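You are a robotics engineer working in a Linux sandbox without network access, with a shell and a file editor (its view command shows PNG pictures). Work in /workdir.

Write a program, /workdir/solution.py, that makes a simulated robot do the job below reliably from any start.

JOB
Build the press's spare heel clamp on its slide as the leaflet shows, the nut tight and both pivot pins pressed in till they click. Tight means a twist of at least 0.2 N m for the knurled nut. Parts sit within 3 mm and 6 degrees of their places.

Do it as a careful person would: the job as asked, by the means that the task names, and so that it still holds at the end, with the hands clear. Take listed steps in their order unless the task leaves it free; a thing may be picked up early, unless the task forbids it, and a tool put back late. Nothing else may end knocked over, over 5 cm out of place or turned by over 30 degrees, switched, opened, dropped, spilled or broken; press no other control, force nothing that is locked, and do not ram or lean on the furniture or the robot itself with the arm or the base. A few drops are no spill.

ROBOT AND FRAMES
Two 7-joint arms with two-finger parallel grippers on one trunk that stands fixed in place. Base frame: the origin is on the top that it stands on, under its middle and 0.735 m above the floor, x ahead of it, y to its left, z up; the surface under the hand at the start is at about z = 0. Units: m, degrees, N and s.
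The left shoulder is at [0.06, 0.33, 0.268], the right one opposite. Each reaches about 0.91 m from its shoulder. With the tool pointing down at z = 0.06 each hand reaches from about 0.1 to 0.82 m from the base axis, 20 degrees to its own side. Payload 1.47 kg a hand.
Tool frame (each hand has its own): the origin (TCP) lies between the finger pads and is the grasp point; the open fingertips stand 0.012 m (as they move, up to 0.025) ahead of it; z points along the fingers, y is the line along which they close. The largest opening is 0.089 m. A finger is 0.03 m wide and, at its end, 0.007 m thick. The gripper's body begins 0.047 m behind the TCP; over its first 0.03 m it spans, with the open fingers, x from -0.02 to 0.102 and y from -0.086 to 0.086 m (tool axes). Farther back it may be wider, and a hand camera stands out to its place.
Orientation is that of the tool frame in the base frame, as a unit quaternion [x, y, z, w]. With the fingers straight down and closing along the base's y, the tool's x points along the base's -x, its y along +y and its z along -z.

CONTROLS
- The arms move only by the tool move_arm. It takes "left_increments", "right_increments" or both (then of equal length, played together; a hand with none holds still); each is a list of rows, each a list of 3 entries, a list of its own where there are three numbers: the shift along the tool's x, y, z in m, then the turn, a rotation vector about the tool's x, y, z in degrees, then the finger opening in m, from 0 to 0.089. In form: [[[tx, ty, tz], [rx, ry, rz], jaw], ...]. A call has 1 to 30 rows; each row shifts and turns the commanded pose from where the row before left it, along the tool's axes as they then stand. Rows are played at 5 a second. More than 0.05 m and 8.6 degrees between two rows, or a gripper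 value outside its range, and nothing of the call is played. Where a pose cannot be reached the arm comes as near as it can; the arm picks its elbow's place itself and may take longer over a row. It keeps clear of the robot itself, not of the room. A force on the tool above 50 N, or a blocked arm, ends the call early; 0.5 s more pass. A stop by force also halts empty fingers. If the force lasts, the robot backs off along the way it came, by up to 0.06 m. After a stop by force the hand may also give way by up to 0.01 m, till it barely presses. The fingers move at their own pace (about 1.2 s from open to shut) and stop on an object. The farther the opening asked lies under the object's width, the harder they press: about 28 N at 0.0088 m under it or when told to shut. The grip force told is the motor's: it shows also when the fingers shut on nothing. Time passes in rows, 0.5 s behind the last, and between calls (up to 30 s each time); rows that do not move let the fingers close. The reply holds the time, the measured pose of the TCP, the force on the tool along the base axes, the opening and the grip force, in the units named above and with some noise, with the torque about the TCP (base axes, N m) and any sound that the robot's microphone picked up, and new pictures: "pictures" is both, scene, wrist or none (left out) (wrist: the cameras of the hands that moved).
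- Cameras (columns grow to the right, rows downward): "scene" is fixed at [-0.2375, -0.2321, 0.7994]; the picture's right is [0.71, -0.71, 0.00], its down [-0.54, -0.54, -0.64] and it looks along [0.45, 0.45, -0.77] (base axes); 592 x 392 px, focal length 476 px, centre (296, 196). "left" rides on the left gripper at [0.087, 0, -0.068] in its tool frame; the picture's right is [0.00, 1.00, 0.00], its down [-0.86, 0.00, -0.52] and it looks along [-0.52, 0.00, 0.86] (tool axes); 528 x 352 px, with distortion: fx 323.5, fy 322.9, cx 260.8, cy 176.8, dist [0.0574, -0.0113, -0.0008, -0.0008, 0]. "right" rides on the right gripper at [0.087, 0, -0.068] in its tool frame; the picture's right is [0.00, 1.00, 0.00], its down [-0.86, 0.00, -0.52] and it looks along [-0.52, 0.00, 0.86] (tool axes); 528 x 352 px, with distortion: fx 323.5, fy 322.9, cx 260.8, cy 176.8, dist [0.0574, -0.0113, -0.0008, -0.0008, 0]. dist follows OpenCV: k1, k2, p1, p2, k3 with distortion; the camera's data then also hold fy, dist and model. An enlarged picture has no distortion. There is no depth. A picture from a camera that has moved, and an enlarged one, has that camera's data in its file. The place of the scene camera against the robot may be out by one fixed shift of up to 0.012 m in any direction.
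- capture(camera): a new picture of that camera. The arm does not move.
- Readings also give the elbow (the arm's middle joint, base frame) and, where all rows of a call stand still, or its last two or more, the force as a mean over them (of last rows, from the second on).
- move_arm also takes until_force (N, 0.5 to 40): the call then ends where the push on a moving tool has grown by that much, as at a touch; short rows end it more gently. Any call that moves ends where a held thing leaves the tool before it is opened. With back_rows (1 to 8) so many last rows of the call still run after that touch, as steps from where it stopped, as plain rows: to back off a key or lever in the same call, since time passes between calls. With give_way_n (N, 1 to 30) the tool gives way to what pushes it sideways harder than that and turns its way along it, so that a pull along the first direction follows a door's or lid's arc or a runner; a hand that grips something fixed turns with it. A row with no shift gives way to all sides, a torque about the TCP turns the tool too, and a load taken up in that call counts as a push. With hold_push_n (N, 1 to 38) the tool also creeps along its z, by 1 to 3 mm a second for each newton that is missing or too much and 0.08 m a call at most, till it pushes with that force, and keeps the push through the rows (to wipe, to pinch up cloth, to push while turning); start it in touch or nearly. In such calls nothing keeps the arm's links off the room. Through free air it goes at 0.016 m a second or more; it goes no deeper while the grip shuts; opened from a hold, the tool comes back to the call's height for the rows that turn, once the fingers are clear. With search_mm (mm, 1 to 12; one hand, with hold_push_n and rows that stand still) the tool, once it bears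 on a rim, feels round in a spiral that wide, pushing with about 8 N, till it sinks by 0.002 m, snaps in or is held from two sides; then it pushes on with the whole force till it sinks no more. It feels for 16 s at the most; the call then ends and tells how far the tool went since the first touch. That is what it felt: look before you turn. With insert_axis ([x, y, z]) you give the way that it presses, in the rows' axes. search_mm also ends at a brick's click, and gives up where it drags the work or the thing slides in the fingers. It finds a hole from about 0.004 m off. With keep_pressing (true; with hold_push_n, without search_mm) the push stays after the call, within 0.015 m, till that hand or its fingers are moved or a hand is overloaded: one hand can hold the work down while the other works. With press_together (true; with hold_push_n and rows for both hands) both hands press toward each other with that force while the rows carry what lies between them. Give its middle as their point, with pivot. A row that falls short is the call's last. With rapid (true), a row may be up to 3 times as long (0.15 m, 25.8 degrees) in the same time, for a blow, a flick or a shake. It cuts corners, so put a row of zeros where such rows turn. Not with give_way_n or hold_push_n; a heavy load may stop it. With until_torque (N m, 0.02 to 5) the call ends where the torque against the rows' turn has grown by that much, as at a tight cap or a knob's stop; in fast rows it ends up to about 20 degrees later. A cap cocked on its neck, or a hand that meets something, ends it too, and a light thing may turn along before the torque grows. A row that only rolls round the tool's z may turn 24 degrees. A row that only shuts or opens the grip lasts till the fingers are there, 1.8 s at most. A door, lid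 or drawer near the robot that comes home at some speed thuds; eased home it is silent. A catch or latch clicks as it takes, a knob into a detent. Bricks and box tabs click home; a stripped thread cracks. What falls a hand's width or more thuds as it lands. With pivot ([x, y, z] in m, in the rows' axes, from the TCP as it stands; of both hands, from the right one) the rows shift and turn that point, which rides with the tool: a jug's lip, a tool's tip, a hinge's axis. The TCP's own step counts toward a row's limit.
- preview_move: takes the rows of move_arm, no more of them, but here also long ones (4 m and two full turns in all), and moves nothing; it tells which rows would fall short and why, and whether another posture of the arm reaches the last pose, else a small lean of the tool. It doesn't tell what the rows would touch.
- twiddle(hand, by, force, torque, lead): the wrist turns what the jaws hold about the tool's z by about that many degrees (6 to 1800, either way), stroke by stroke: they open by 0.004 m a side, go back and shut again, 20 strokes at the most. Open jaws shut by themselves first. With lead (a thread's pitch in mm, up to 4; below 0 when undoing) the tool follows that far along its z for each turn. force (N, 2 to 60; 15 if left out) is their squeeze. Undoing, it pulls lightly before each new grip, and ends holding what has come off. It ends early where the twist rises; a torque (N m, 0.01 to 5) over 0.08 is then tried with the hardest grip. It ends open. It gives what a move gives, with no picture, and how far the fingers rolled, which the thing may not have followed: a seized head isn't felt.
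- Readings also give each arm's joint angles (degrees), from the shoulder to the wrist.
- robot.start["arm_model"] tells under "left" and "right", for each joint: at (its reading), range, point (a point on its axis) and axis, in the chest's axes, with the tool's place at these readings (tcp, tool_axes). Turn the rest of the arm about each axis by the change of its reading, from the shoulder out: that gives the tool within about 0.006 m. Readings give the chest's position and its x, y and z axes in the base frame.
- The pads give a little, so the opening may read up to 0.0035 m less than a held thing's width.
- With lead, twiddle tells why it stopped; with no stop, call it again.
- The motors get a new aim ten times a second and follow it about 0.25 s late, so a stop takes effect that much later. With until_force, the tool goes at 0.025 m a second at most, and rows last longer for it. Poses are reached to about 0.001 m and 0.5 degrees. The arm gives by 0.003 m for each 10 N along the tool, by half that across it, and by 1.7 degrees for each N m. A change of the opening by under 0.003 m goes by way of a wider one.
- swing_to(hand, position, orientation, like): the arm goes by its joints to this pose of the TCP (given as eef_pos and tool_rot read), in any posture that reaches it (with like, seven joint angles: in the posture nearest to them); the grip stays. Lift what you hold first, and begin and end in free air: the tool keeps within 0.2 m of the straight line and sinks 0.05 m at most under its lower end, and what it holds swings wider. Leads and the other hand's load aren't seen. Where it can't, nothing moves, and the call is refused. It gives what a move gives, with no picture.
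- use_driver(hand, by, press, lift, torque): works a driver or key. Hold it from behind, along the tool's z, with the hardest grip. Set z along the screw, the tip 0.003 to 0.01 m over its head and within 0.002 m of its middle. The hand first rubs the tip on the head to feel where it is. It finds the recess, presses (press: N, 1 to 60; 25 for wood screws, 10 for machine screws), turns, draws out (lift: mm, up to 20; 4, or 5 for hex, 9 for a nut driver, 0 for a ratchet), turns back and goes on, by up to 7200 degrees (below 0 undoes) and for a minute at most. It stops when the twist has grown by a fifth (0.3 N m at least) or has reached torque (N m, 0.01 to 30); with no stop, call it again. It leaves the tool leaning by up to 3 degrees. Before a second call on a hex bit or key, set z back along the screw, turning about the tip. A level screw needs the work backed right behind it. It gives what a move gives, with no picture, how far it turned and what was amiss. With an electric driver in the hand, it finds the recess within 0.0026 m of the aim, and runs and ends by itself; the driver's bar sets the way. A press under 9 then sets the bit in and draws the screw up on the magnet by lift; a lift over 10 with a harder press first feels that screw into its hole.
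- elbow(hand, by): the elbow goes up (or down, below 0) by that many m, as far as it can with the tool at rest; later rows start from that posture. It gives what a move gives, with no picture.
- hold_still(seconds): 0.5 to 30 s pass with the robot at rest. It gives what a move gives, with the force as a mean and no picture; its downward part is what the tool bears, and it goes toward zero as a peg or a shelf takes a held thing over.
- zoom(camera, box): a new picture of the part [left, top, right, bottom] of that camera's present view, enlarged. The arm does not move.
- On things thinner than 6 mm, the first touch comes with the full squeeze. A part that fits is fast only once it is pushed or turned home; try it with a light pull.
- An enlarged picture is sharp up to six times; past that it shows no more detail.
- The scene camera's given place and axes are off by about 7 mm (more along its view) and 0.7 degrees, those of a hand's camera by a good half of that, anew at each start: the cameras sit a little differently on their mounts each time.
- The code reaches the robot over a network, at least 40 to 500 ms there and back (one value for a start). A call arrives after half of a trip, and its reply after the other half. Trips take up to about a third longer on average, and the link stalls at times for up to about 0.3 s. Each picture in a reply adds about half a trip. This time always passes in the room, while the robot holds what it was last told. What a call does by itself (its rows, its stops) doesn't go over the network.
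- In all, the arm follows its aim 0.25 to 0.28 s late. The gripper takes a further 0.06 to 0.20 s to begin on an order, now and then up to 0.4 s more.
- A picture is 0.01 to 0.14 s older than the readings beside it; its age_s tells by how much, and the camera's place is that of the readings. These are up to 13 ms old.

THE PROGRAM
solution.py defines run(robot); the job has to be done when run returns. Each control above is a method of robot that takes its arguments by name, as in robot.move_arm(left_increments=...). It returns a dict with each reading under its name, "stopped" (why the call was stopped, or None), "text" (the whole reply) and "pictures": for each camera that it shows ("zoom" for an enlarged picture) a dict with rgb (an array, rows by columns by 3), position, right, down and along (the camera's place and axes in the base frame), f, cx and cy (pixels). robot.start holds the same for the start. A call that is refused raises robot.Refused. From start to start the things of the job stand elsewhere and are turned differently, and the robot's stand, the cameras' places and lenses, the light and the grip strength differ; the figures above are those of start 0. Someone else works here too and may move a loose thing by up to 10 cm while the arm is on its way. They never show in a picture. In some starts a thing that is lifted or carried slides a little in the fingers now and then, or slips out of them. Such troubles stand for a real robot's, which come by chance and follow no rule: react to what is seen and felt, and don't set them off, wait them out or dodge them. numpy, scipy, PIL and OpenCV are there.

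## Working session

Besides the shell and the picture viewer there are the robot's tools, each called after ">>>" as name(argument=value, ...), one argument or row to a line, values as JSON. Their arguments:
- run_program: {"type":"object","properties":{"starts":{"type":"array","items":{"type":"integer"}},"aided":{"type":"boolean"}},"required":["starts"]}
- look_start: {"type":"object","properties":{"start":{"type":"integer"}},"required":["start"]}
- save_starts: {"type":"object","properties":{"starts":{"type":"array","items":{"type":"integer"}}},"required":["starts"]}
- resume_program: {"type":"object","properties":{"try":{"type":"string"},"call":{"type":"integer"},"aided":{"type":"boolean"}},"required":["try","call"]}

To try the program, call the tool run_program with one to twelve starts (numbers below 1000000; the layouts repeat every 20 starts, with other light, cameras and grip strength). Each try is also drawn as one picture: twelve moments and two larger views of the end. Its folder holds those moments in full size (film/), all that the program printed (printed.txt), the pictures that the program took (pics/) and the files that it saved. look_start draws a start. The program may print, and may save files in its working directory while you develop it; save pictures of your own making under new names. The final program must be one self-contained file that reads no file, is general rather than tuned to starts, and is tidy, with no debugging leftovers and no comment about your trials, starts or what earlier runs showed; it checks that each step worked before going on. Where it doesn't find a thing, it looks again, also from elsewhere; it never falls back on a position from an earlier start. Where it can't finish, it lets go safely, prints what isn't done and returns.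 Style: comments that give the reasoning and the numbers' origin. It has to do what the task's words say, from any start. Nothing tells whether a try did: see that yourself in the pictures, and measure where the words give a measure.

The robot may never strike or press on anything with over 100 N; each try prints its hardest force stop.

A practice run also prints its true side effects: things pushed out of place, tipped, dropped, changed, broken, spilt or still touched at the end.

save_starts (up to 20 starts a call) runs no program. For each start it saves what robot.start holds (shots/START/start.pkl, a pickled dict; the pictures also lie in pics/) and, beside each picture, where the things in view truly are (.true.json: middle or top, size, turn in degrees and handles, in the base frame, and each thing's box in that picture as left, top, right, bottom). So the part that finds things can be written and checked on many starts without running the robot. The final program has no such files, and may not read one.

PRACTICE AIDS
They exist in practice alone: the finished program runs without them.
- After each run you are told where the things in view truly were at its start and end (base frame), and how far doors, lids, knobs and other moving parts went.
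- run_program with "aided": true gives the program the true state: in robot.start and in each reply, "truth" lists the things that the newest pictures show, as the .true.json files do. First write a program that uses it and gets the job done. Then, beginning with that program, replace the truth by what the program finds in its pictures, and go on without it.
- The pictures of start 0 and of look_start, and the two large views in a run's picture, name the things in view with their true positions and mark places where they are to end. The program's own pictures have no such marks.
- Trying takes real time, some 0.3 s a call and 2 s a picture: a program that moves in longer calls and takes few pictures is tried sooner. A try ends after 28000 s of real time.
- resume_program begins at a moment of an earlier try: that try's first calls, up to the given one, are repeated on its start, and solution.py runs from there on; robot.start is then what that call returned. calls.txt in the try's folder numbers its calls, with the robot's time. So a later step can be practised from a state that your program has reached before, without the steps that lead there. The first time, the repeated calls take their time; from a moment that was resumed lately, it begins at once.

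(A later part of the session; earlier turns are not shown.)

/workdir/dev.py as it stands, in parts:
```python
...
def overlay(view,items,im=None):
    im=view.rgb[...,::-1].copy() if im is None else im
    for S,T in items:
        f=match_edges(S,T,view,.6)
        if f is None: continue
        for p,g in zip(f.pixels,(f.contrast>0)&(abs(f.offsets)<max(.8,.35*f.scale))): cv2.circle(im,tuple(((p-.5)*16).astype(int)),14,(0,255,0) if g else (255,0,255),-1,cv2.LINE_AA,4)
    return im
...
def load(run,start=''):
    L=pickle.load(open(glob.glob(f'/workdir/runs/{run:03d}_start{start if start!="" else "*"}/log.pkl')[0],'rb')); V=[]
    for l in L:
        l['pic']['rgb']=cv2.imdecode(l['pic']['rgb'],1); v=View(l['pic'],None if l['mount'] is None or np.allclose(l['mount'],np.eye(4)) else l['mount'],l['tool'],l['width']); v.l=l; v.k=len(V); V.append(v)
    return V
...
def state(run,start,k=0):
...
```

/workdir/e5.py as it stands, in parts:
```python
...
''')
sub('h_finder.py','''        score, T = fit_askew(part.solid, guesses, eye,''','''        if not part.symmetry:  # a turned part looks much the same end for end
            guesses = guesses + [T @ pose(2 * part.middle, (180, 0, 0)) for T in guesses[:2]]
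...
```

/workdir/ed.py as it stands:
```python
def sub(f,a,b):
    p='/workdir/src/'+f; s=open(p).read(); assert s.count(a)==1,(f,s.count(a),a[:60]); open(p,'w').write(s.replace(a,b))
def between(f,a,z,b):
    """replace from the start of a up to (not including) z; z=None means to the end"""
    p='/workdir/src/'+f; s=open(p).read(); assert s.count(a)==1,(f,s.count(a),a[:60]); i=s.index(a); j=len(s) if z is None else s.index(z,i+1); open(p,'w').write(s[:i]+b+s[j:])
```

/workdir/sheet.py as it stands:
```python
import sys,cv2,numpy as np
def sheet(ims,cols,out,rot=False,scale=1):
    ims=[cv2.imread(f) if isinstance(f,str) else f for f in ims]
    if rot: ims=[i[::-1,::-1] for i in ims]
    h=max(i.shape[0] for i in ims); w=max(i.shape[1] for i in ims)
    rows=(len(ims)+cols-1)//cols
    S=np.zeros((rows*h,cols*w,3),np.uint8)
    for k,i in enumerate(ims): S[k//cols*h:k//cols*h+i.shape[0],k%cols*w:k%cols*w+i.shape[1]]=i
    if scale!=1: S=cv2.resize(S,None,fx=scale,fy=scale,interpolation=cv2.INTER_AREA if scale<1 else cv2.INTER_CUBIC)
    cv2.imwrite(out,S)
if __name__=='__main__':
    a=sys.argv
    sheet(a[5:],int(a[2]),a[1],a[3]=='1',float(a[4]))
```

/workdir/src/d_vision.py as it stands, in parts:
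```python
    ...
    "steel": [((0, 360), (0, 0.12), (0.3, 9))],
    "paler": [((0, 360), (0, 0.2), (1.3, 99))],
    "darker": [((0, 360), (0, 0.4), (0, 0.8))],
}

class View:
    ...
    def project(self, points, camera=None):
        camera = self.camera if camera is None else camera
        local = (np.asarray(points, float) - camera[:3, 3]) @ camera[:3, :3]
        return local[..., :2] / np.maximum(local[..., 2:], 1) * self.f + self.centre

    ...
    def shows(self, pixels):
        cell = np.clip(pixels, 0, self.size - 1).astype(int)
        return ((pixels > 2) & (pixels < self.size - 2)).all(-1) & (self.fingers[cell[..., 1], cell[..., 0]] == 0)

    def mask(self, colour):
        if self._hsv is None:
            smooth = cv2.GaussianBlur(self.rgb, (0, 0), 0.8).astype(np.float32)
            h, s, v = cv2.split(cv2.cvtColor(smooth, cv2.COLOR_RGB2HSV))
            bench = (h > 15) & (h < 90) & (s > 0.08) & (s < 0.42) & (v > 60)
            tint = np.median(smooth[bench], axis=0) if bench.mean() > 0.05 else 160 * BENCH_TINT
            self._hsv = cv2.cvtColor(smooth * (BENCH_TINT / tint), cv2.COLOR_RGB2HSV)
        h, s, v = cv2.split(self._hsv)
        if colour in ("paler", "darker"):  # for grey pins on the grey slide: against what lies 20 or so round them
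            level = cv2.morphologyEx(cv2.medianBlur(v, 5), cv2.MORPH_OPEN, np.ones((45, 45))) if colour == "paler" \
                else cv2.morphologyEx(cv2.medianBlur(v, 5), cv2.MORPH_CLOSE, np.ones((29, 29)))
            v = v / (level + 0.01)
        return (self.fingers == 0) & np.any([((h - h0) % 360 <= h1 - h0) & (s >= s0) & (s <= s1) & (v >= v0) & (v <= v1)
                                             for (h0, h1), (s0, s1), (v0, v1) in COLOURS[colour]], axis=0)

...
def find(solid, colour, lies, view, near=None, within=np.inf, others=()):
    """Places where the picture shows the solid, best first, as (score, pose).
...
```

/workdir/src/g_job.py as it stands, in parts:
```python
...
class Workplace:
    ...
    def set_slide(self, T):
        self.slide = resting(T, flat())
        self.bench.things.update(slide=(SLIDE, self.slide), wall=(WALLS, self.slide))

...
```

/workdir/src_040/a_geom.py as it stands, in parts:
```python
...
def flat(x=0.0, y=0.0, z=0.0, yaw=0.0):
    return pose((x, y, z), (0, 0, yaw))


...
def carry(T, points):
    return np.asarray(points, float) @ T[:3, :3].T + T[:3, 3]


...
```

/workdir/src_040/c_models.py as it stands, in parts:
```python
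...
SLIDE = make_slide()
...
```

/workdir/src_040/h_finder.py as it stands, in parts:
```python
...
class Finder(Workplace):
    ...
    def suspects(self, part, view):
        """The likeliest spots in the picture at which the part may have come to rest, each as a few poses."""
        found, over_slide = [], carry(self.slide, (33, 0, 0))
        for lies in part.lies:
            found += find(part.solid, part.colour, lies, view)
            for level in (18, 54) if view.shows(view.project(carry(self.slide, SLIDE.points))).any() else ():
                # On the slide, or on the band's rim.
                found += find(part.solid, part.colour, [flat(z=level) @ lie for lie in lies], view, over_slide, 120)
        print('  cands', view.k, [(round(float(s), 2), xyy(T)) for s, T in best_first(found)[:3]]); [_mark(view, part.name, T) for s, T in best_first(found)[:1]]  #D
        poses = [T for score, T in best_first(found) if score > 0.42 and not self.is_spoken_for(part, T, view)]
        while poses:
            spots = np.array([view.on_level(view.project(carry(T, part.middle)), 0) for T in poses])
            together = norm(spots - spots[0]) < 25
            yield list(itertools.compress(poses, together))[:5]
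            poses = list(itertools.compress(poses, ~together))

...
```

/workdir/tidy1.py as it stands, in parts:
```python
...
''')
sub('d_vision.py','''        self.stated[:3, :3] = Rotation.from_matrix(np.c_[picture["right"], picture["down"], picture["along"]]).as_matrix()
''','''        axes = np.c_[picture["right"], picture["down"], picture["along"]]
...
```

View /workdir/pics/a.png

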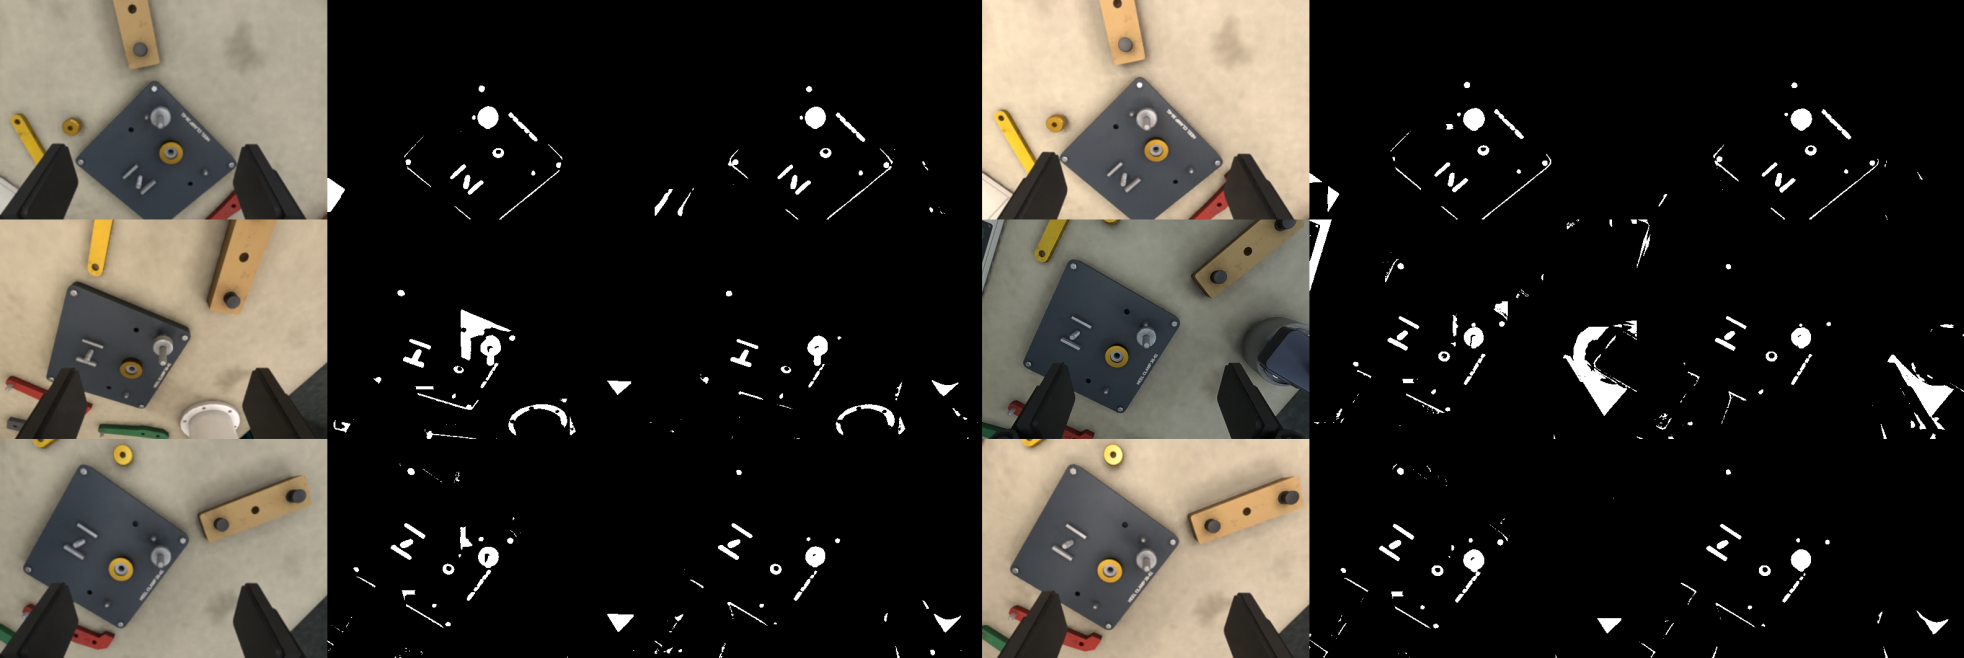

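>>> run_program(
  starts=[142,7,15,47,137],
)

```text
start 142: the program ran to its end; ended at 313 s after 150 calls; force stops 0; side effects: none; picture: runs/043_start142/film.png
truly, at the start (base frame, m): height ring middle [0.234, -0.01, 0.006], turned -161.0 degrees; last pin middle [0.138, -0.091, 0.038], turned 161.0 degrees; heel band middle [0.215, 0.52, 0.018], turned -102.0 degrees; clamp arm middle [0.261, 0.326, 0.014], turned -91.0 degrees; clamp arm middle [0.314, 0.397, 0.014], turned -85.0 degrees; tie bar middle [0.385, -0.007, 0.005], turned -93.0 degrees; knurled nut middle [0.325, -0.041, 0.009], turned 144.0 degrees; pivot pin middle [0.155, -0.042, 0.024], turned 161.0 degrees; pivot pin middle [0.12, -0.14, 0.024], turned 161.0 degrees; heel clamp leaflet middle [0.545, 0.192, 0.133], turned -88.0 degrees; cedar heel block middle [0.292, -0.206, 0.025], turned 4.0 degrees; pin block middle [0.138, -0.091, 0.014], turned -109.0 degrees
truly, at the end (base frame, m): height ring middle [0.234, -0.01, 0.006], turned -161.0 degrees; last pin middle [0.137, -0.091, 0.038], turned 161.0 degrees; heel band middle [0.215, 0.52, 0.018], turned -102.0 degrees; clamp arm middle [0.258, 0.197, 0.032], turned -90.0 degrees; clamp arm middle [0.314, 0.397, 0.014], turned -85.0 degrees; tie bar middle [0.385, -0.007, 0.005], turned -93.0 degrees; knurled nut middle [0.325, -0.041, 0.009], turned 144.0 degrees; pivot pin middle [0.222, 0.136, 0.033], turned 119.0 degrees; pivot pin middle [0.12, -0.14, 0.024], turned 161.0 degrees; heel clamp leaflet middle [0.545, 0.192, 0.133], turned -88.0 degrees; shoe tree leaflet middle [0.519, -0.42, 0.133], turned -90.0 degrees; cedar toe block middle [0.298, -0.499, 0.026], turned -168.0 degrees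; cedar side wing middle [0.194, -0.522, 0.024], turned -43.0 degrees; brass tube middle [0.214, -0.34, 0.018], turned 180.0 degrees; tube rest middle [0.195, -0.34, 0.009], turned -90.0 degrees; brass tube middle [0.174, -0.34, 0.018], turned 180.0 degrees

start 7: the program ran to its end; ended at 337 s after 180 calls; force stops 0; side effects: none; picture: runs/043_start7/film.png
truly, at the start (base frame, m): height ring middle [0.495, 0.437, 0.006], turned -67.0 degrees; last pin middle [0.59, 0.325, 0.038], turned -79.0 degrees; heel band middle [0.19, -0.029, 0.018], turned 56.0 degrees; clamp arm middle [0.263, 0.174, 0.014], turned 53.0 degrees; clamp arm middle [0.178, 0.131, 0.014], turned 34.0 degrees; tie bar middle [0.371, 0.494, 0.005], turned 21.0 degrees; knurled nut middle [0.422, 0.43, 0.009], turned -33.0 degrees; pivot pin middle [0.539, 0.315, 0.024], turned -79.0 degrees; pivot pin middle [0.641, 0.335, 0.024], turned -79.0 degrees; heel clamp leaflet middle [0.215, 0.59, 0.133], turned 47.0 degrees; cedar heel block middle [0.575, 0.564, 0.025], turned 139.0 degrees; pin block middle [0.59, 0.325, 0.014], turned 11.0 degrees; brass tube middle [0.725, 0.604, 0.018], turned -45.0 degrees; brass tube middle [0.753, 0.576, 0.018], turned -45.0 degrees; tube rest middle [0.739, 0.591, 0.009], turned 45.0 degrees
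truly, at the end (base frame, m): height ring middle [0.495, 0.437, 0.006], turned -67.0 degrees; last pin middle [0.59, 0.325, 0.038], turned -78.0 degrees; heel band middle [0.19, -0.029, 0.018], turned 56.0 degrees; clamp arm middle [0.314, 0.256, 0.032], turned 45.0 degrees; clamp arm middle [0.178, 0.131, 0.014], turned 34.0 degrees; tie bar middle [0.371, 0.494, 0.005], turned 21.0 degrees; knurled nut middle [0.422, 0.43, 0.009], turned -33.0 degrees; pivot pin middle [0.373, 0.333, 0.027], turned -6.0 degrees; pivot pin middle [0.641, 0.335, 0.024], turned -78.0 degrees; heel clamp leaflet middle [0.215, 0.59, 0.133], turned 47.0 degrees; shoe care box middle [0.282, -0.517, 0.015], turned 135.0 degrees; shoe tree leaflet middle [0.566, 0.876, 0.133], turned 45.0 degrees

start 15: the program ran to its end; ended at 276 s after 160 calls; force stops 0; side effects: none; picture: runs/043_start15/film.png
truly, at the start (base frame, m): height ring middle [0.421, -0.337, 0.006], turned -157.0 degrees; last pin middle [0.389, -0.443, 0.038], turned -118.0 degrees; heel band middle [0.161, 0.037, 0.018], turned -43.0 degrees; clamp arm middle [0.245, -0.054, 0.014], turned -54.0 degrees; clamp arm middle [0.082, -0.163, 0.014], turned -31.0 degrees; tie bar middle [0.485, -0.302, 0.005], turned -39.0 degrees; knurled nut middle [0.522, -0.268, 0.009], turned -137.0 degrees; pivot pin middle [0.344, -0.419, 0.024], turned -118.0 degrees; pivot pin middle [0.435, -0.468, 0.024], turned -118.0 degrees; heel clamp leaflet middle [0.517, 0.022, 0.133], turned -31.0 degrees; pin block middle [0.389, -0.443, 0.014], turned -28.0 degrees; cedar heel block middle [0.564, -0.434, 0.025], turned 49.0 degrees; brass tube middle [0.576, -0.612, 0.018], turned -135.0 degrees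; brass tube middle [0.604, -0.584, 0.018], turned -135.0 degrees; tube rest middle [0.591, -0.597, 0.009], turned -45.0 degrees; cedar side wing middle [0.718, -0.726, 0.024], turned 2.0 degrees
truly, at the end (base frame, m): height ring middle [0.421, -0.337, 0.006], turned -157.0 degrees; last pin middle [0.389, -0.443, 0.038], turned -118.0 degrees; heel band middle [0.161, 0.037, 0.018], turned -43.0 degrees; clamp arm middle [0.256, -0.172, 0.032], turned -45.0 degrees; clamp arm middle [0.082, -0.163, 0.014], turned -31.0 degrees; tie bar middle [0.485, -0.302, 0.005], turned -39.0 degrees; knurled nut middle [0.522, -0.268, 0.009], turned -137.0 degrees; pivot pin middle [0.238, -0.182, 0.026], turned 5.0 degrees; pivot pin middle [0.435, -0.468, 0.024], turned -118.0 degrees; heel clamp leaflet middle [0.517, 0.022, 0.133], turned -31.0 degrees

start 47: the program ran to its end; ended at 220 s after 133 calls; force stops 0; side effects: none; picture: runs/043_start47/film.png
truly, at the start (base frame, m): height ring middle [0.495, 0.437, 0.006], turned -67.0 degrees; last pin middle [0.59, 0.325, 0.038], turned -79.0 degrees; heel band middle [0.19, -0.029, 0.018], turned 56.0 degrees; clamp arm middle [0.263, 0.174, 0.014], turned 53.0 degrees; clamp arm middle [0.178, 0.131, 0.014], turned 34.0 degrees; tie bar middle [0.371, 0.494, 0.005], turned 21.0 degrees; knurled nut middle [0.422, 0.43, 0.009], turned -33.0 degrees; pivot pin middle [0.539, 0.315, 0.024], turned -79.0 degrees; pivot pin middle [0.641, 0.335, 0.024], turned -79.0 degrees; heel clamp leaflet middle [0.215, 0.59, 0.133], turned 47.0 degrees; cedar heel block middle [0.575, 0.564, 0.025], turned 139.0 degrees; pin block middle [0.59, 0.325, 0.014], turned 11.0 degrees
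truly, at the end (base frame, m): height ring middle [0.495, 0.437, 0.006], turned -67.0 degrees; last pin middle [0.59, 0.325, 0.038], turned -79.0 degrees; heel band middle [0.19, -0.029, 0.018], turned 56.0 degrees; clamp arm middle [0.314, 0.255, 0.032], turned 45.0 degrees; clamp arm middle [0.178, 0.131, 0.014], turned 34.0 degrees; tie bar middle [0.371, 0.494, 0.005], turned 21.0 degrees; knurled nut middle [0.422, 0.43, 0.009], turned -33.0 degrees; pivot pin middle [0.383, 0.39, 0.027], turned 8.0 degrees; pivot pin middle [0.641, 0.335, 0.024], turned -79.0 degrees; heel clamp leaflet middle [0.215, 0.59, 0.133], turned 47.0 degrees; shoe care box middle [0.282, -0.517, 0.015], turned 135.0 degrees; blue polish tin middle [0.579, -0.616, 0.015], turned 132.0 degrees; shoe tree leaflet middle [0.566, 0.876, 0.133], turned 45.0 degrees; black polish tin middle [0.512, -0.697, 0.015], turned 122.0 degrees

start 137: the program ran to its end; ended at 325 s after 175 calls; force stops 0; side effects: none; picture: runs/043_start137/film.png
truly, at the start (base frame, m): height ring middle [0.267, -0.515, 0.006], turned 179.0 degrees; last pin middle [0.155, -0.596, 0.038], turned 151.0 degrees; heel band middle [0.15, -0.015, 0.018], turned -87.0 degrees; clamp arm middle [0.157, -0.216, 0.014], turned -96.0 degrees; clamp arm middle [0.142, -0.13, 0.014], turned -101.0 degrees; tie bar middle [0.319, -0.561, 0.005], turned -92.0 degrees; knurled nut middle [0.259, -0.583, 0.009], turned -160.0 degrees; pivot pin middle [0.181, -0.551, 0.024], turned 151.0 degrees; pivot pin middle [0.13, -0.642, 0.024], turned 151.0 degrees; brass tube middle [0.174, -0.84, 0.018], turned 180.0 degrees; pin block middle [0.155, -0.596, 0.014], turned -119.0 degrees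; brass tube middle [0.214, -0.84, 0.018], turned 180.0 degrees; tube rest middle [0.195, -0.84, 0.009], turned -90.0 degrees; cedar heel block middle [0.292, -0.706, 0.025], turned 4.0 degrees; cedar side wing middle [0.194, -1.022, 0.024], turned -43.0 degrees
truly, at the end (base frame, m): height ring middle [0.267, -0.515, 0.006], turned 179.0 degrees; last pin middle [0.155, -0.596, 0.038], turned 151.0 degrees; heel band middle [0.15, -0.015, 0.018], turned -87.0 degrees; clamp arm middle [0.258, -0.302, 0.032], turned -90.0 degrees; clamp arm middle [0.142, -0.13, 0.014], turned -101.0 degrees; tie bar middle [0.319, -0.561, 0.005], turned -92.0 degrees; knurled nut middle [0.259, -0.583, 0.009], turned -160.0 degrees; pivot pin middle [0.287, -0.325, 0.027], turned 124.0 degrees; pivot pin middle [0.13, -0.642, 0.024], turned 151.0 degrees; brass tube middle [0.174, -0.84, 0.018], turned 180.0 degrees; pin block middle [0.155, -0.596, 0.014], turned -119.0 degrees; tube rest middle [0.195, -0.84, 0.009], turned -90.0 degrees; brass tube middle [0.214, -0.84, 0.018], turned 180.0 degrees; cedar heel block middle [0.292, -0.706, 0.025], turned 4.0 degrees
```

```bash
cd /workdir && for s in 142 7 47 137 15; do echo "#### $s"; sed -n '/DROP/,/== end/p' runs/043_start$s/dbg.txt | grep -v "STATE\|sight" | cut -c1-120 | awk '/cands/{c++; if(c>2) next} {print}' | head -22; done; python3 -c "
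from dev import *
ims=[]
for s in (142,7,47,137,15):
    V=load(43,s); ks=[v.k for v in V if v.l['who'][-2]=='locate']
    for k in (ks[0],ks[min(4,len(ks)-1)]):
      v=V[k]; v.mask('steel'); h,S,W=cv2.split(v._hsv)
      med=cv2.medianBlur(np.clip(W*200,0,255).astype(np.uint8),61)/200
      ims+= [v.rgb[...,::-1].copy()]+[np.dstack([m]*3).astype(np.uint8)*255 for m in ((W<.8*med)&(S<.4),)]
sheet(ims,4,'pics/a.png',scale=.85)
"
```

```text
#### 142
  DROP 0.72
red arm's pivot pin: dropped on purpose
SETBACK 121.0 [217.5 134.8 117.4]
  cands 16 [(0.34, '(320.4,31.9,70.0,-129.5,tilt180)'), (0.31, '(184.4,32.1,70.0,15.6,tilt180)'), (0.31, '(191.5,26.2,78
  cands 17 [(0.26, '(318.2,24.4,63.0,89.9,tilt90)')]
  examine 20 red arm's pivot pin 0.43 (212.2,138.2,27.0,-131.8,tilt90) (204.8,126.5,29.2,-135.5,tilt96)
  examine 22 red arm's pivot pin 0.4 (232.3,221.3,27.0,-11.4,tilt90) (238.1,208.9,14.9,174.6,tilt58)
  examine 25 red arm's pivot pin 0.42 (212.8,129.7,42.0,1.3) (214.0,129.7,40.2,-170.3,tilt168)
  examine 29 red arm's pivot pin 0.17 (191.7,11.4,63.0,151.0,tilt90) (178.0,26.0,34.4,-6.3,tilt62)
STUCK the red arm's pivot pin was not found
== end 287.9
#### 7
  DROP 0.81
red arm's pivot pin: dropped on purpose
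SETBACK 120.0 [366.1 253.9 119.3]
  cands 16 [(0.42, '(190.3,532.7,16.0,-61.4,tilt180)'), (0.36, '(286.3,273.9,63.0,-42.3,tilt90)'), (0.35, '(205.6,522.4,
  cands 17 [(0.8, '(642.4,334.1,24.0,1.5)'), (0.59, '(502.6,437.2,24.0,-0.9)'), (0.48, '(647.5,326.7,16.0,-134.8,tilt180
  examine 18 red arm's pivot pin 0.48 (502.6,437.2,24.0,-0.9) (500.1,438.6,29.4,0.6,tilt16)
  examine 27 red arm's pivot pin 0.85 (670.0,351.8,16.0,9.9,tilt180) (641.5,335.5,28.1,-1.6)
  examine 31 red arm's pivot pin 0.41 (372.8,319.7,70.0,129.6,tilt180) (374.0,322.6,18.4,179.5,tilt169)
  examine 34 red arm's pivot pin 0.3 (167.4,-11.9,9.0,-117.6,tilt90) (168.4,-26.1,15.7,38.4,tilt61)
  examine 36 red arm's pivot pin 0.18 (-0.3,24.9,9.0,152.3,tilt90) (1.9,38.6,38.4,-1.4,tilt106)
STUCK the red arm's pivot pin was not found
== end 309.2
#### 47
  DROP 0.64
red arm's pivot pin: dropped on purpose
SETBACK 113.2 [400.  266.4 119.3]
  cands 16 [(0.32, '(409.1,215.7,78.0,-5.4)'), (0.29, '(398.3,205.4,78.0,-8.7)'), (0.22, '(323.7,307.4,78.0,-1.8)')]
  cands 17 []
  examine 25 red arm's pivot pin 0.93 (670.3,353.7,9.0,30.6,tilt90) (640.5,335.3,28.4,-4.1)
STUCK the red arm's pivot pin was not found
== end 194.0
#### 137
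  DROP 0.63
red arm's pivot pin: dropped on purpose
SETBACK 108.0 [ 217.8 -390.7  119.1]
  cands 16 [(0.19, '(293.5,-377.0,27.0,-171.9,tilt90)')]
  cands 17 [(0.65, '(125.4,-640.7,24.0,-1.0)'), (0.48, '(100.9,-634.4,9.0,168.3,tilt90)'), (0.46, '(109.1,-635.5,16.0,-6
  examine 18 red arm's pivot pin 0.29 (100.9,-634.4,9.0,168.3,tilt90) (122.3,-640.2,34.1,148.9,tilt90)
  examine 20 red arm's pivot pin 0.39 (425.6,-344.4,9.0,-139.1,tilt90) (419.5,-364.6,25.1,-114.3,tilt106)
  examine 25 red arm's pivot pin 0.12 (-109.2,-568.6,9.0,-144.1,tilt90) (-74.1,-537.9,38.7,27.4,tilt82)
  examine 27 red arm's pivot pin 0.4 (273.0,-318.1,42.0,-0.0) (273.9,-329.0,19.5,-138.5,tilt153)
  examine 32 red arm's pivot pin 0.34 (312.3,-265.5,9.0,-5.6,tilt90) (319.2,-273.8,8.1,159.9,tilt86)
  examine 37 red arm's pivot pin 0.18 (188.8,-147.2,9.0,-172.7,tilt90) (194.1,-143.5,12.1,-151.4,tilt85)
  examine 39 red arm's pivot pin 0.39 (426.9,-342.7,24.0,2.5) (427.7,-339.9,23.1,4.0,tilt15)
  examine 42 red arm's pivot pin 0.45 (276.8,-333.5,9.0,9.9,tilt90) (276.8,-331.2,21.0,-0.9,tilt24)
STUCK the red arm's pivot pin was not found
== end 288.7
#### 15
  DROP 0.61
red arm's pivot pin: dropped on purpose
SETBACK 114.6 [ 280.  -274.5  118.8]
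  cands 16 [(0.26, '(327.5,-189.6,9.0,-126.2,tilt90)')]
  cands 17 []
  examine 21 red arm's pivot pin 0.73 (223.6,-432.8,9.0,-115.3,tilt90) (224.6,-430.8,8.6,-134.1,tilt90)
  slide 23 0.87 (-0.5,-0.5,-0.5,0.1)
  check 24 red arm 0.95 (0.3,-0.3,0.0,0.1)
  choose left 19.47 17.02 True [array([-77., 762.,  26., -33., -33., -50.]), array([-69., 535.,  60., 114., -27., -12.])
  cal left (272.5,-244.5,0.0,45.1) [-1.6  1.6  9.1] [-0.  -0.3 -0.1]
  choose right 17.52 17.52 False [array([-26., 190.,  26., -84., -60.,  -6.]), array([ 39., 249.,  60.,  -9.,   5.,  30.
  grip 222.8 17.7 24.1 miss [-0.6 -0.6 -0.9] [ 0.2  0.3 -0.1]
  held 31 0.87 [-0.4 -0.1  2. ] [-0.  -1.7  0.7] 17.7
  down [0.8 0.  9.6] [-0.1 -0.4  3.5]
  check 32 red arm's pivot pin 0.84 (0.8,0.4,8.5,-0.0)
  choose right 0.35 0.35 True [array([ 40., 232.,  70.,   5.,   0.,   0.])]
  press 12 [1.  0.3 9.7] [ 0.3 -0.3  1. ] stopped in row 6 (right hand): the force
  SOUND 149 258.5 play<line<press [ 237.9 -181.2   70.4] heard: snap | stopped in row 21 (right hand): the force on the 
  press 19 [-0.8  0.7  0. ] [-1.3  0.4  1.3] heard: snap | stopped in row 21 (right h
  check 33 red arm's pivot pin 0.94 (0.3,0.9,-0.9,-0.0)
== end 261.4
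```

View /workdir/pics/a.png

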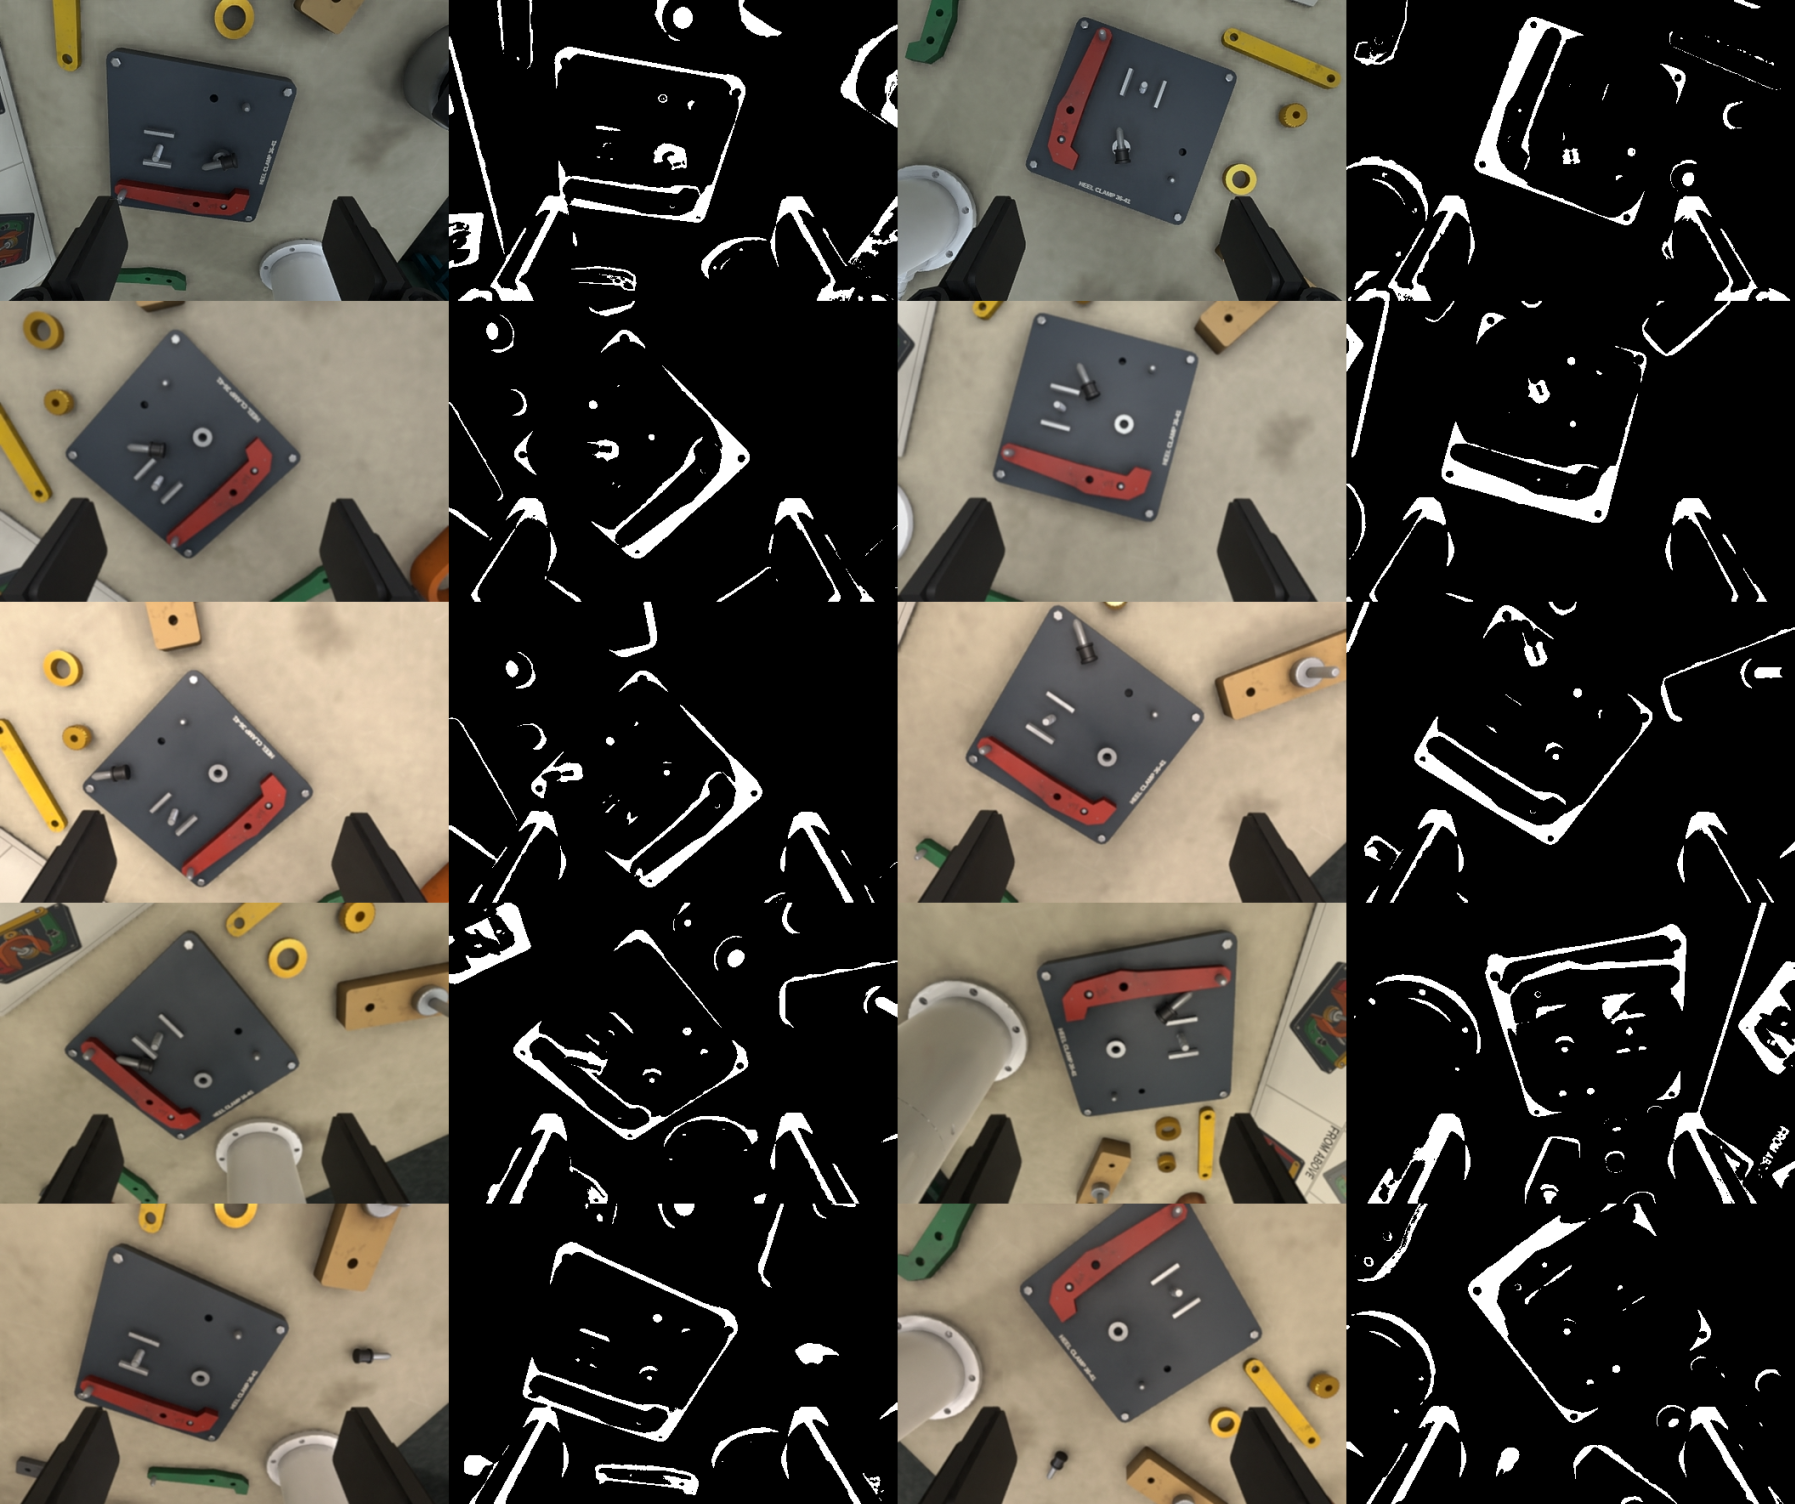

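```bash
cd /workdir && grep -H "slipped out" runs/0*/dbg.txt runs/0*/printed.txt | sed 's/runs\///; s/\/[a-z]*.txt:/ /; s/: it slipped.*//' | tr '\n' ';'; echo; grep -l "== tie bar" runs/0*/dbg.txt | wc -l
```

```text
010_start0     raise Slipped("the part slipped out of the fingers");010_start0 <run_path>.Slipped: the part slipped out of the fingers;018_start0 red arm: the part slipped out of the fingers;026_start1 height ring;026_start1 last pin;028_start11 height ring;028_start16 height ring;028_start16 tie bar;028_start17 green arm;028_start2 knurled nut;031_start26 red arm;031_start31 red arm;032_start27 tie bar;032_start31 tie bar;032_start31 tie bar;033_start40 heel band;033_start40 green arm;033_start44 tie bar;033_start54 last pin;035_start54 knurled nut;035_start54 knurled nut;035_start67 height ring;035_start67 heel band;035_start67 red arm;036_start63 height ring;036_start71 tie bar;039_start125 heel band;040_start109 height ring;040_start129 green arm;040_start131 last pin;041_start150 height ring;041_start150 red arm;041_start77 green arm;010_start0     raise Slipped("the part slipped out of the fingers");010_start0 <run_path>.Slipped: the part slipped out of the fingers;
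94
```

```bash
cd /workdir && python3 - <<'E'
from ed import *
between('d_vision.py','''        if colour in ("paler", "darker"):''','''        return (self.fingers == 0) & np.any''','''        if colour == "unlike slate":
            slate = np.float32(self.mask("slate"))
            v = v * cv2.blur(slate, (71, 71)) / (cv2.blur(slate * v, (71, 71)) + 1e-4)
''')
sub('d_vision.py','''    "paler": [((0, 360), (0, 0.2), (1.3, 99))],
    "darker": [((0, 360), (0, 0.4), (0, 0.8))],
''','''    # For a grey pin on the grey slide. Here the brightness counts against that of the slate nearby.
    "unlike slate": [((0, 360), (0, 0.14), (1.17, 9)), ((0, 360), (0, 0.4), (0.05, 0.85))],
''')
sub('h_finder.py','''        found, over_slide = [], carry(self.slide, (33, 0, 0))
''','''        found, over_slide = [], carry(self.slide, (33, 0, 0))
        colour_there = "unlike slate" if part.is_pin else part.colour
''')
sub('h_finder.py','''find(part.solid, part.colour, [flat(z=level)''','''find(part.solid, colour_there, [flat(z=level)''')
E
cat > t_on.py <<'E'
from dev import *
ims=[]
for run,s,i,true in ((42,7,1,(449,288)),(42,47,1,(443,287)),(42,15,1,(314,313)),(43,142,6,(222,136)),(43,7,6,(373,333)),(43,47,6,(383,390)),(43,137,6,(287,-325))):
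    V=load(run,s); ks=[v.k for v in V if v.l['who'][-2]=='locate']
    S=pickle.load(open(f'runs/{run:03d}_start{s}/states.pkl','rb')); w,d=state(run,s,[k for k,x in enumerate(S) if 'pin' in x.get('step','')][-1]); w.set_slide(w.slide); part=w.parts[i]; w.bench.things.pop(part.name)
    print('##',run,s,true)
    for k in (ks[0],ks[2],ks[4]):
        v=V[k]; list(w.suspects(part,v))
        if k==ks[2]: ims+= [overlay(v,[(part.solid,part.solid and T) for T in next(w.suspects(part,v),[])[:1]]),np.dstack([v.mask('unlike slate')]*3).astype(np.uint8)*255]
sheet(ims,4,'pics/a.png',scale=.85)
E
python3 t_on.py | uniq | cut -c1-150
```

```text
## 42 7 (449, 288)
  cands 12 [(0.82, '(450.2,288.7,42.0,9.2)'), (0.42, '(463.4,289.2,78.0,3.2)'), (0.32, '(483.2,297.1,24.0,-2.9)')]
  cands 14 [(0.76, '(449.9,288.9,42.0,-6.1)'), (0.42, '(448.2,290.7,78.0,1.4)'), (0.4, '(339.5,310.7,42.0,1.0)')]
  cands 16 [(0.78, '(450.1,288.6,42.0,2.9)'), (0.38, '(448.5,276.5,32.7,-95.2,tilt95)'), (0.36, '(450.4,287.4,32.7,72.6,tilt95)')]
## 42 47 (443, 287)
  cands 3 [(0.77, '(591.8,318.2,23.0,-0.0)'), (0.55, '(593.5,312.3,13.6,101.1,tilt95)'), (0.46, '(595.7,300.4,14.1,-78.9,tilt95)')]
  cands 16 [(0.81, '(441.7,286.7,42.0,3.0)'), (0.41, '(456.1,303.2,68.7,47.1,tilt95)'), (0.4, '(447.7,293.9,68.7,-132.9,tilt95)')]
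  cands 18 [(0.41, '(336.0,155.1,32.7,-49.3,tilt95)'), (0.39, '(31.6,282.6,14.7,154.7,tilt95)'), (0.34, '(112.2,329.0,14.7,86.7,tilt95)')]
## 42 15 (314, 313)
  cands 12 [(0.79, '(313.6,-312.7,42.0,0.9)'), (0.45, '(294.4,-305.2,32.7,157.6,tilt95)'), (0.44, '(342.8,-321.7,78.0,-0.3)')]
  cands 14 [(0.48, '(329.3,-298.0,68.7,45.3,tilt95)'), (0.42, '(322.5,-305.1,68.7,-135.9,tilt95)'), (0.35, '(81.6,-373.1,14.7,-153.1,tilt95)')]
  cands 16 [(0.67, '(313.9,-313.0,42.0,-2.7)'), (0.39, '(314.2,-311.0,78.0,-1.4)'), (0.35, '(93.4,-375.0,24.0,-0.0)')]
## 43 142 (222, 136)
  cands 16 [(0.7, '(218.4,138.7,27.0,25.6,tilt90)'), (0.44, '(224.3,115.5,63.0,23.3,tilt90)'), (0.39, '(213.9,127.4,34.0,-138.8,tilt180)')]
  cands 18 [(0.64, '(216.2,138.7,27.0,25.0,tilt90)'), (0.45, '(292.0,133.5,42.0,2.3)'), (0.43, '(235.5,118.4,63.0,26.1,tilt90)')]
  cands 24 [(0.74, '(219.2,134.8,27.0,26.6,tilt90)'), (0.54, '(213.3,131.6,70.0,-35.0,tilt180)'), (0.53, '(210.2,131.7,34.0,-154.7,tilt180)')]
## 43 7 (373, 333)
  cands 16 [(0.62, '(394.9,269.3,70.0,34.4,tilt180)'), (0.62, '(391.9,270.7,42.0,-0.1)'), (0.51, '(386.2,272.6,34.0,142.2,tilt180)')]
  cands 20 [(0.63, '(379.7,263.8,70.0,80.9,tilt180)'), (0.6, '(381.7,266.7,42.0,7.7)'), (0.51, '(369.0,313.6,63.0,84.8,tilt90)')]
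  cands 22 [(0.84, '(383.3,269.8,70.0,-6.3,tilt180)'), (0.73, '(384.3,270.9,42.0,3.6)'), (0.58, '(384.5,271.5,34.0,-41.6,tilt180)')]
## 43 47 (383, 390)
  cands 16 [(0.64, '(394.9,271.8,42.0,-0.7)'), (0.56, '(399.6,271.6,70.0,-70.5,tilt180)'), (0.53, '(383.6,383.4,27.0,98.8,tilt90)')]
  cands 18 [(0.67, '(391.2,274.7,42.0,3.6)'), (0.67, '(394.0,275.7,70.0,150.4,tilt180)'), (0.54, '(391.9,373.7,63.0,97.0,tilt90)')]
  cands 20 [(0.66, '(388.0,280.6,42.0,-4.6)'), (0.6, '(384.0,386.3,27.0,97.3,tilt90)'), (0.59, '(389.1,284.2,70.0,-167.6,tilt180)')]
## 43 137 (287, -325)
  cands 16 [(0.51, '(234.8,-380.8,42.0,-0.7)'), (0.4, '(219.0,-361.2,27.0,116.5,tilt90)'), (0.4, '(253.7,-401.4,78.0,2.2)')]
  cands 22 [(0.84, '(223.4,-365.0,70.0,-153.1,tilt180)'), (0.68, '(222.1,-364.3,42.0,-4.3)'), (0.6, '(221.4,-364.6,34.0,18.8,tilt180)')]
  cands 24 [(0.57, '(222.5,-348.0,42.0,-2.5)'), (0.47, '(274.7,-328.1,34.0,178.2,tilt180)'), (0.45, '(-109.2,-568.6,9.0,-144.1,tilt90)')]
```

View /workdir/pics/a.png

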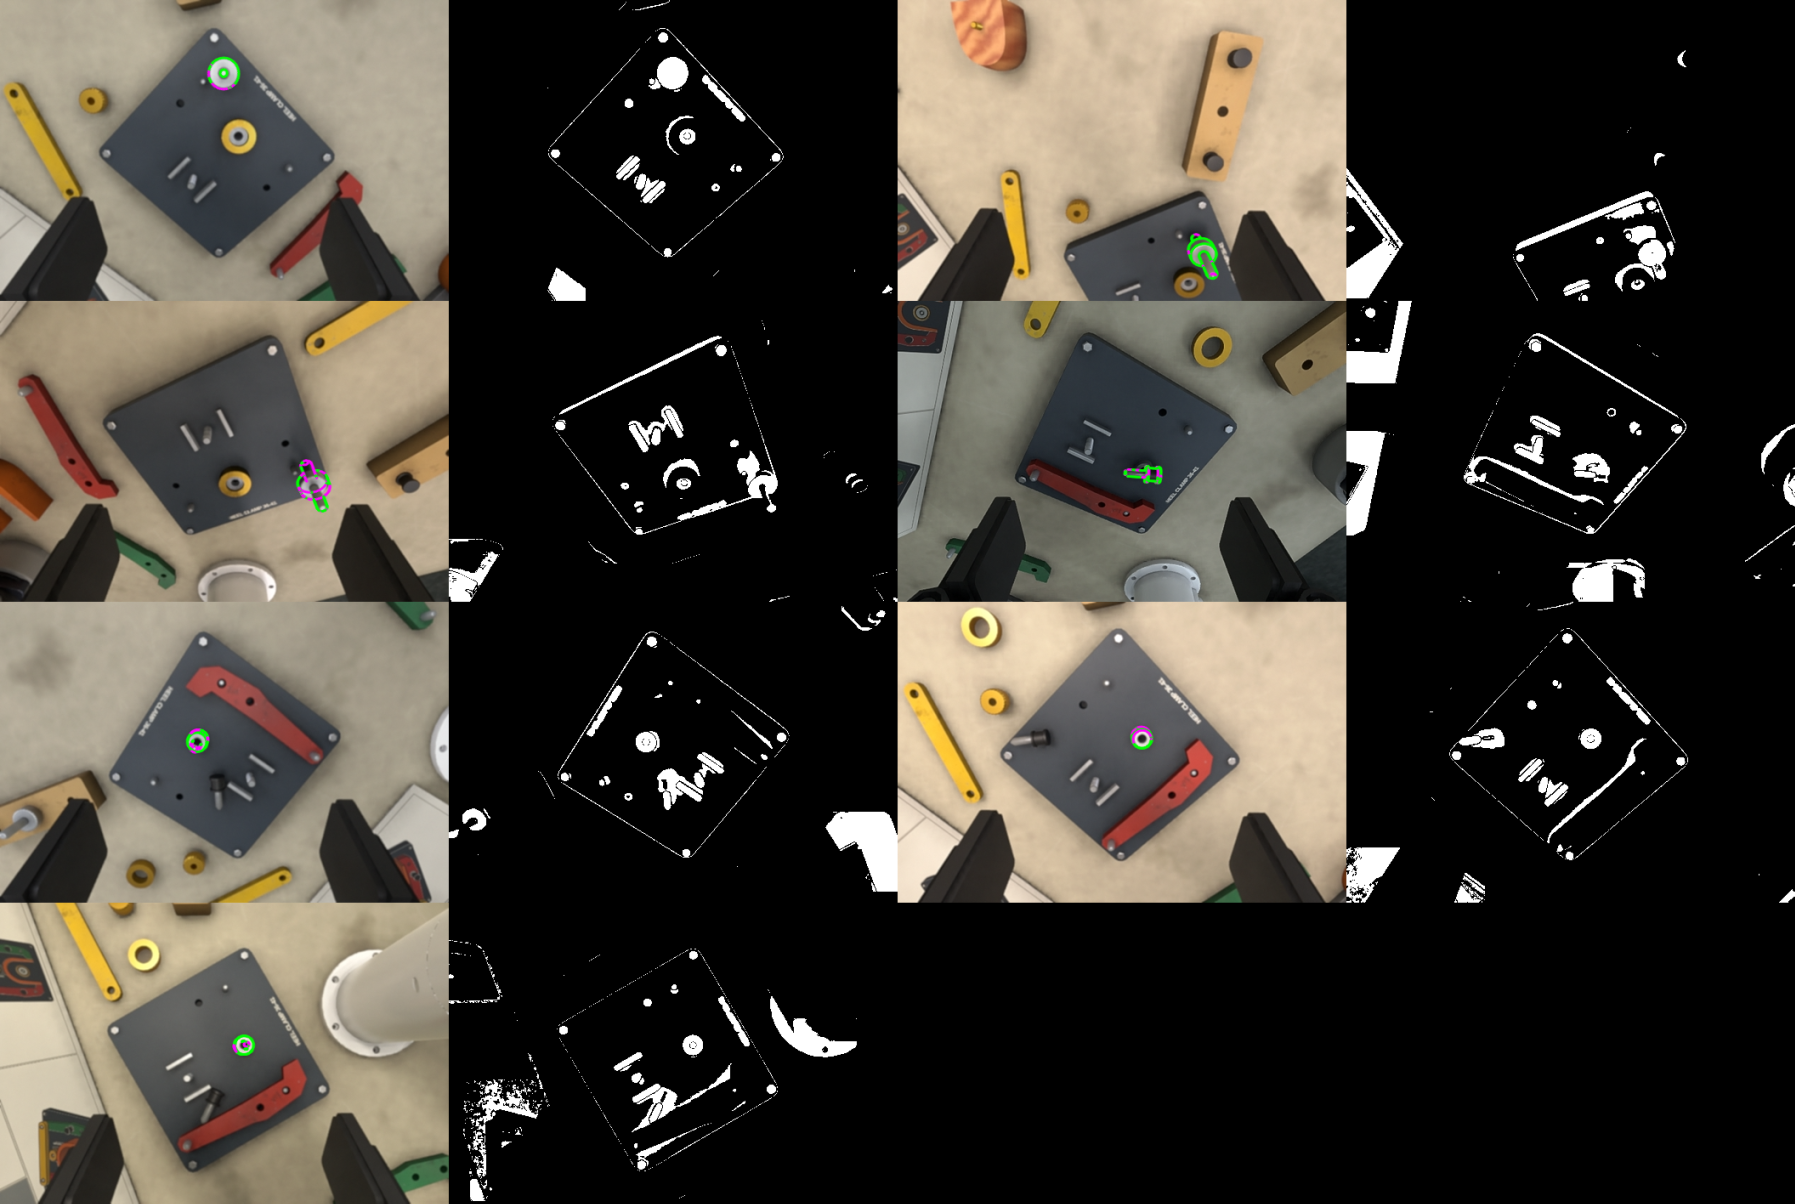

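```bash
cd /workdir && python3 - <<'E'
from ed import *
between('h_finder.py','''        colour_there =''','''        print('  cands\'''','''        colours = [part.colour] + ["unlike slate"] * part.is_pin
        # On the slide, or on the band's rim.
        levels = (18, 54) if view.shows(view.project(carry(self.slide, SLIDE.points))).any() else ()
        for lies in part.lies:
            found += find(part.solid, part.colour, lies, view)
            for level, colour in itertools.product(levels, colours):
                found += find(part.solid, colour, [flat(z=level) @ lie for lie in lies], view, over_slide, 120)
''')
E
./build.sh dev "ONLY=['height ring','last pin']; DROP={'last pin':[(0.35,0.8)]}; ROLL=25"
```

```text
(no output)
```

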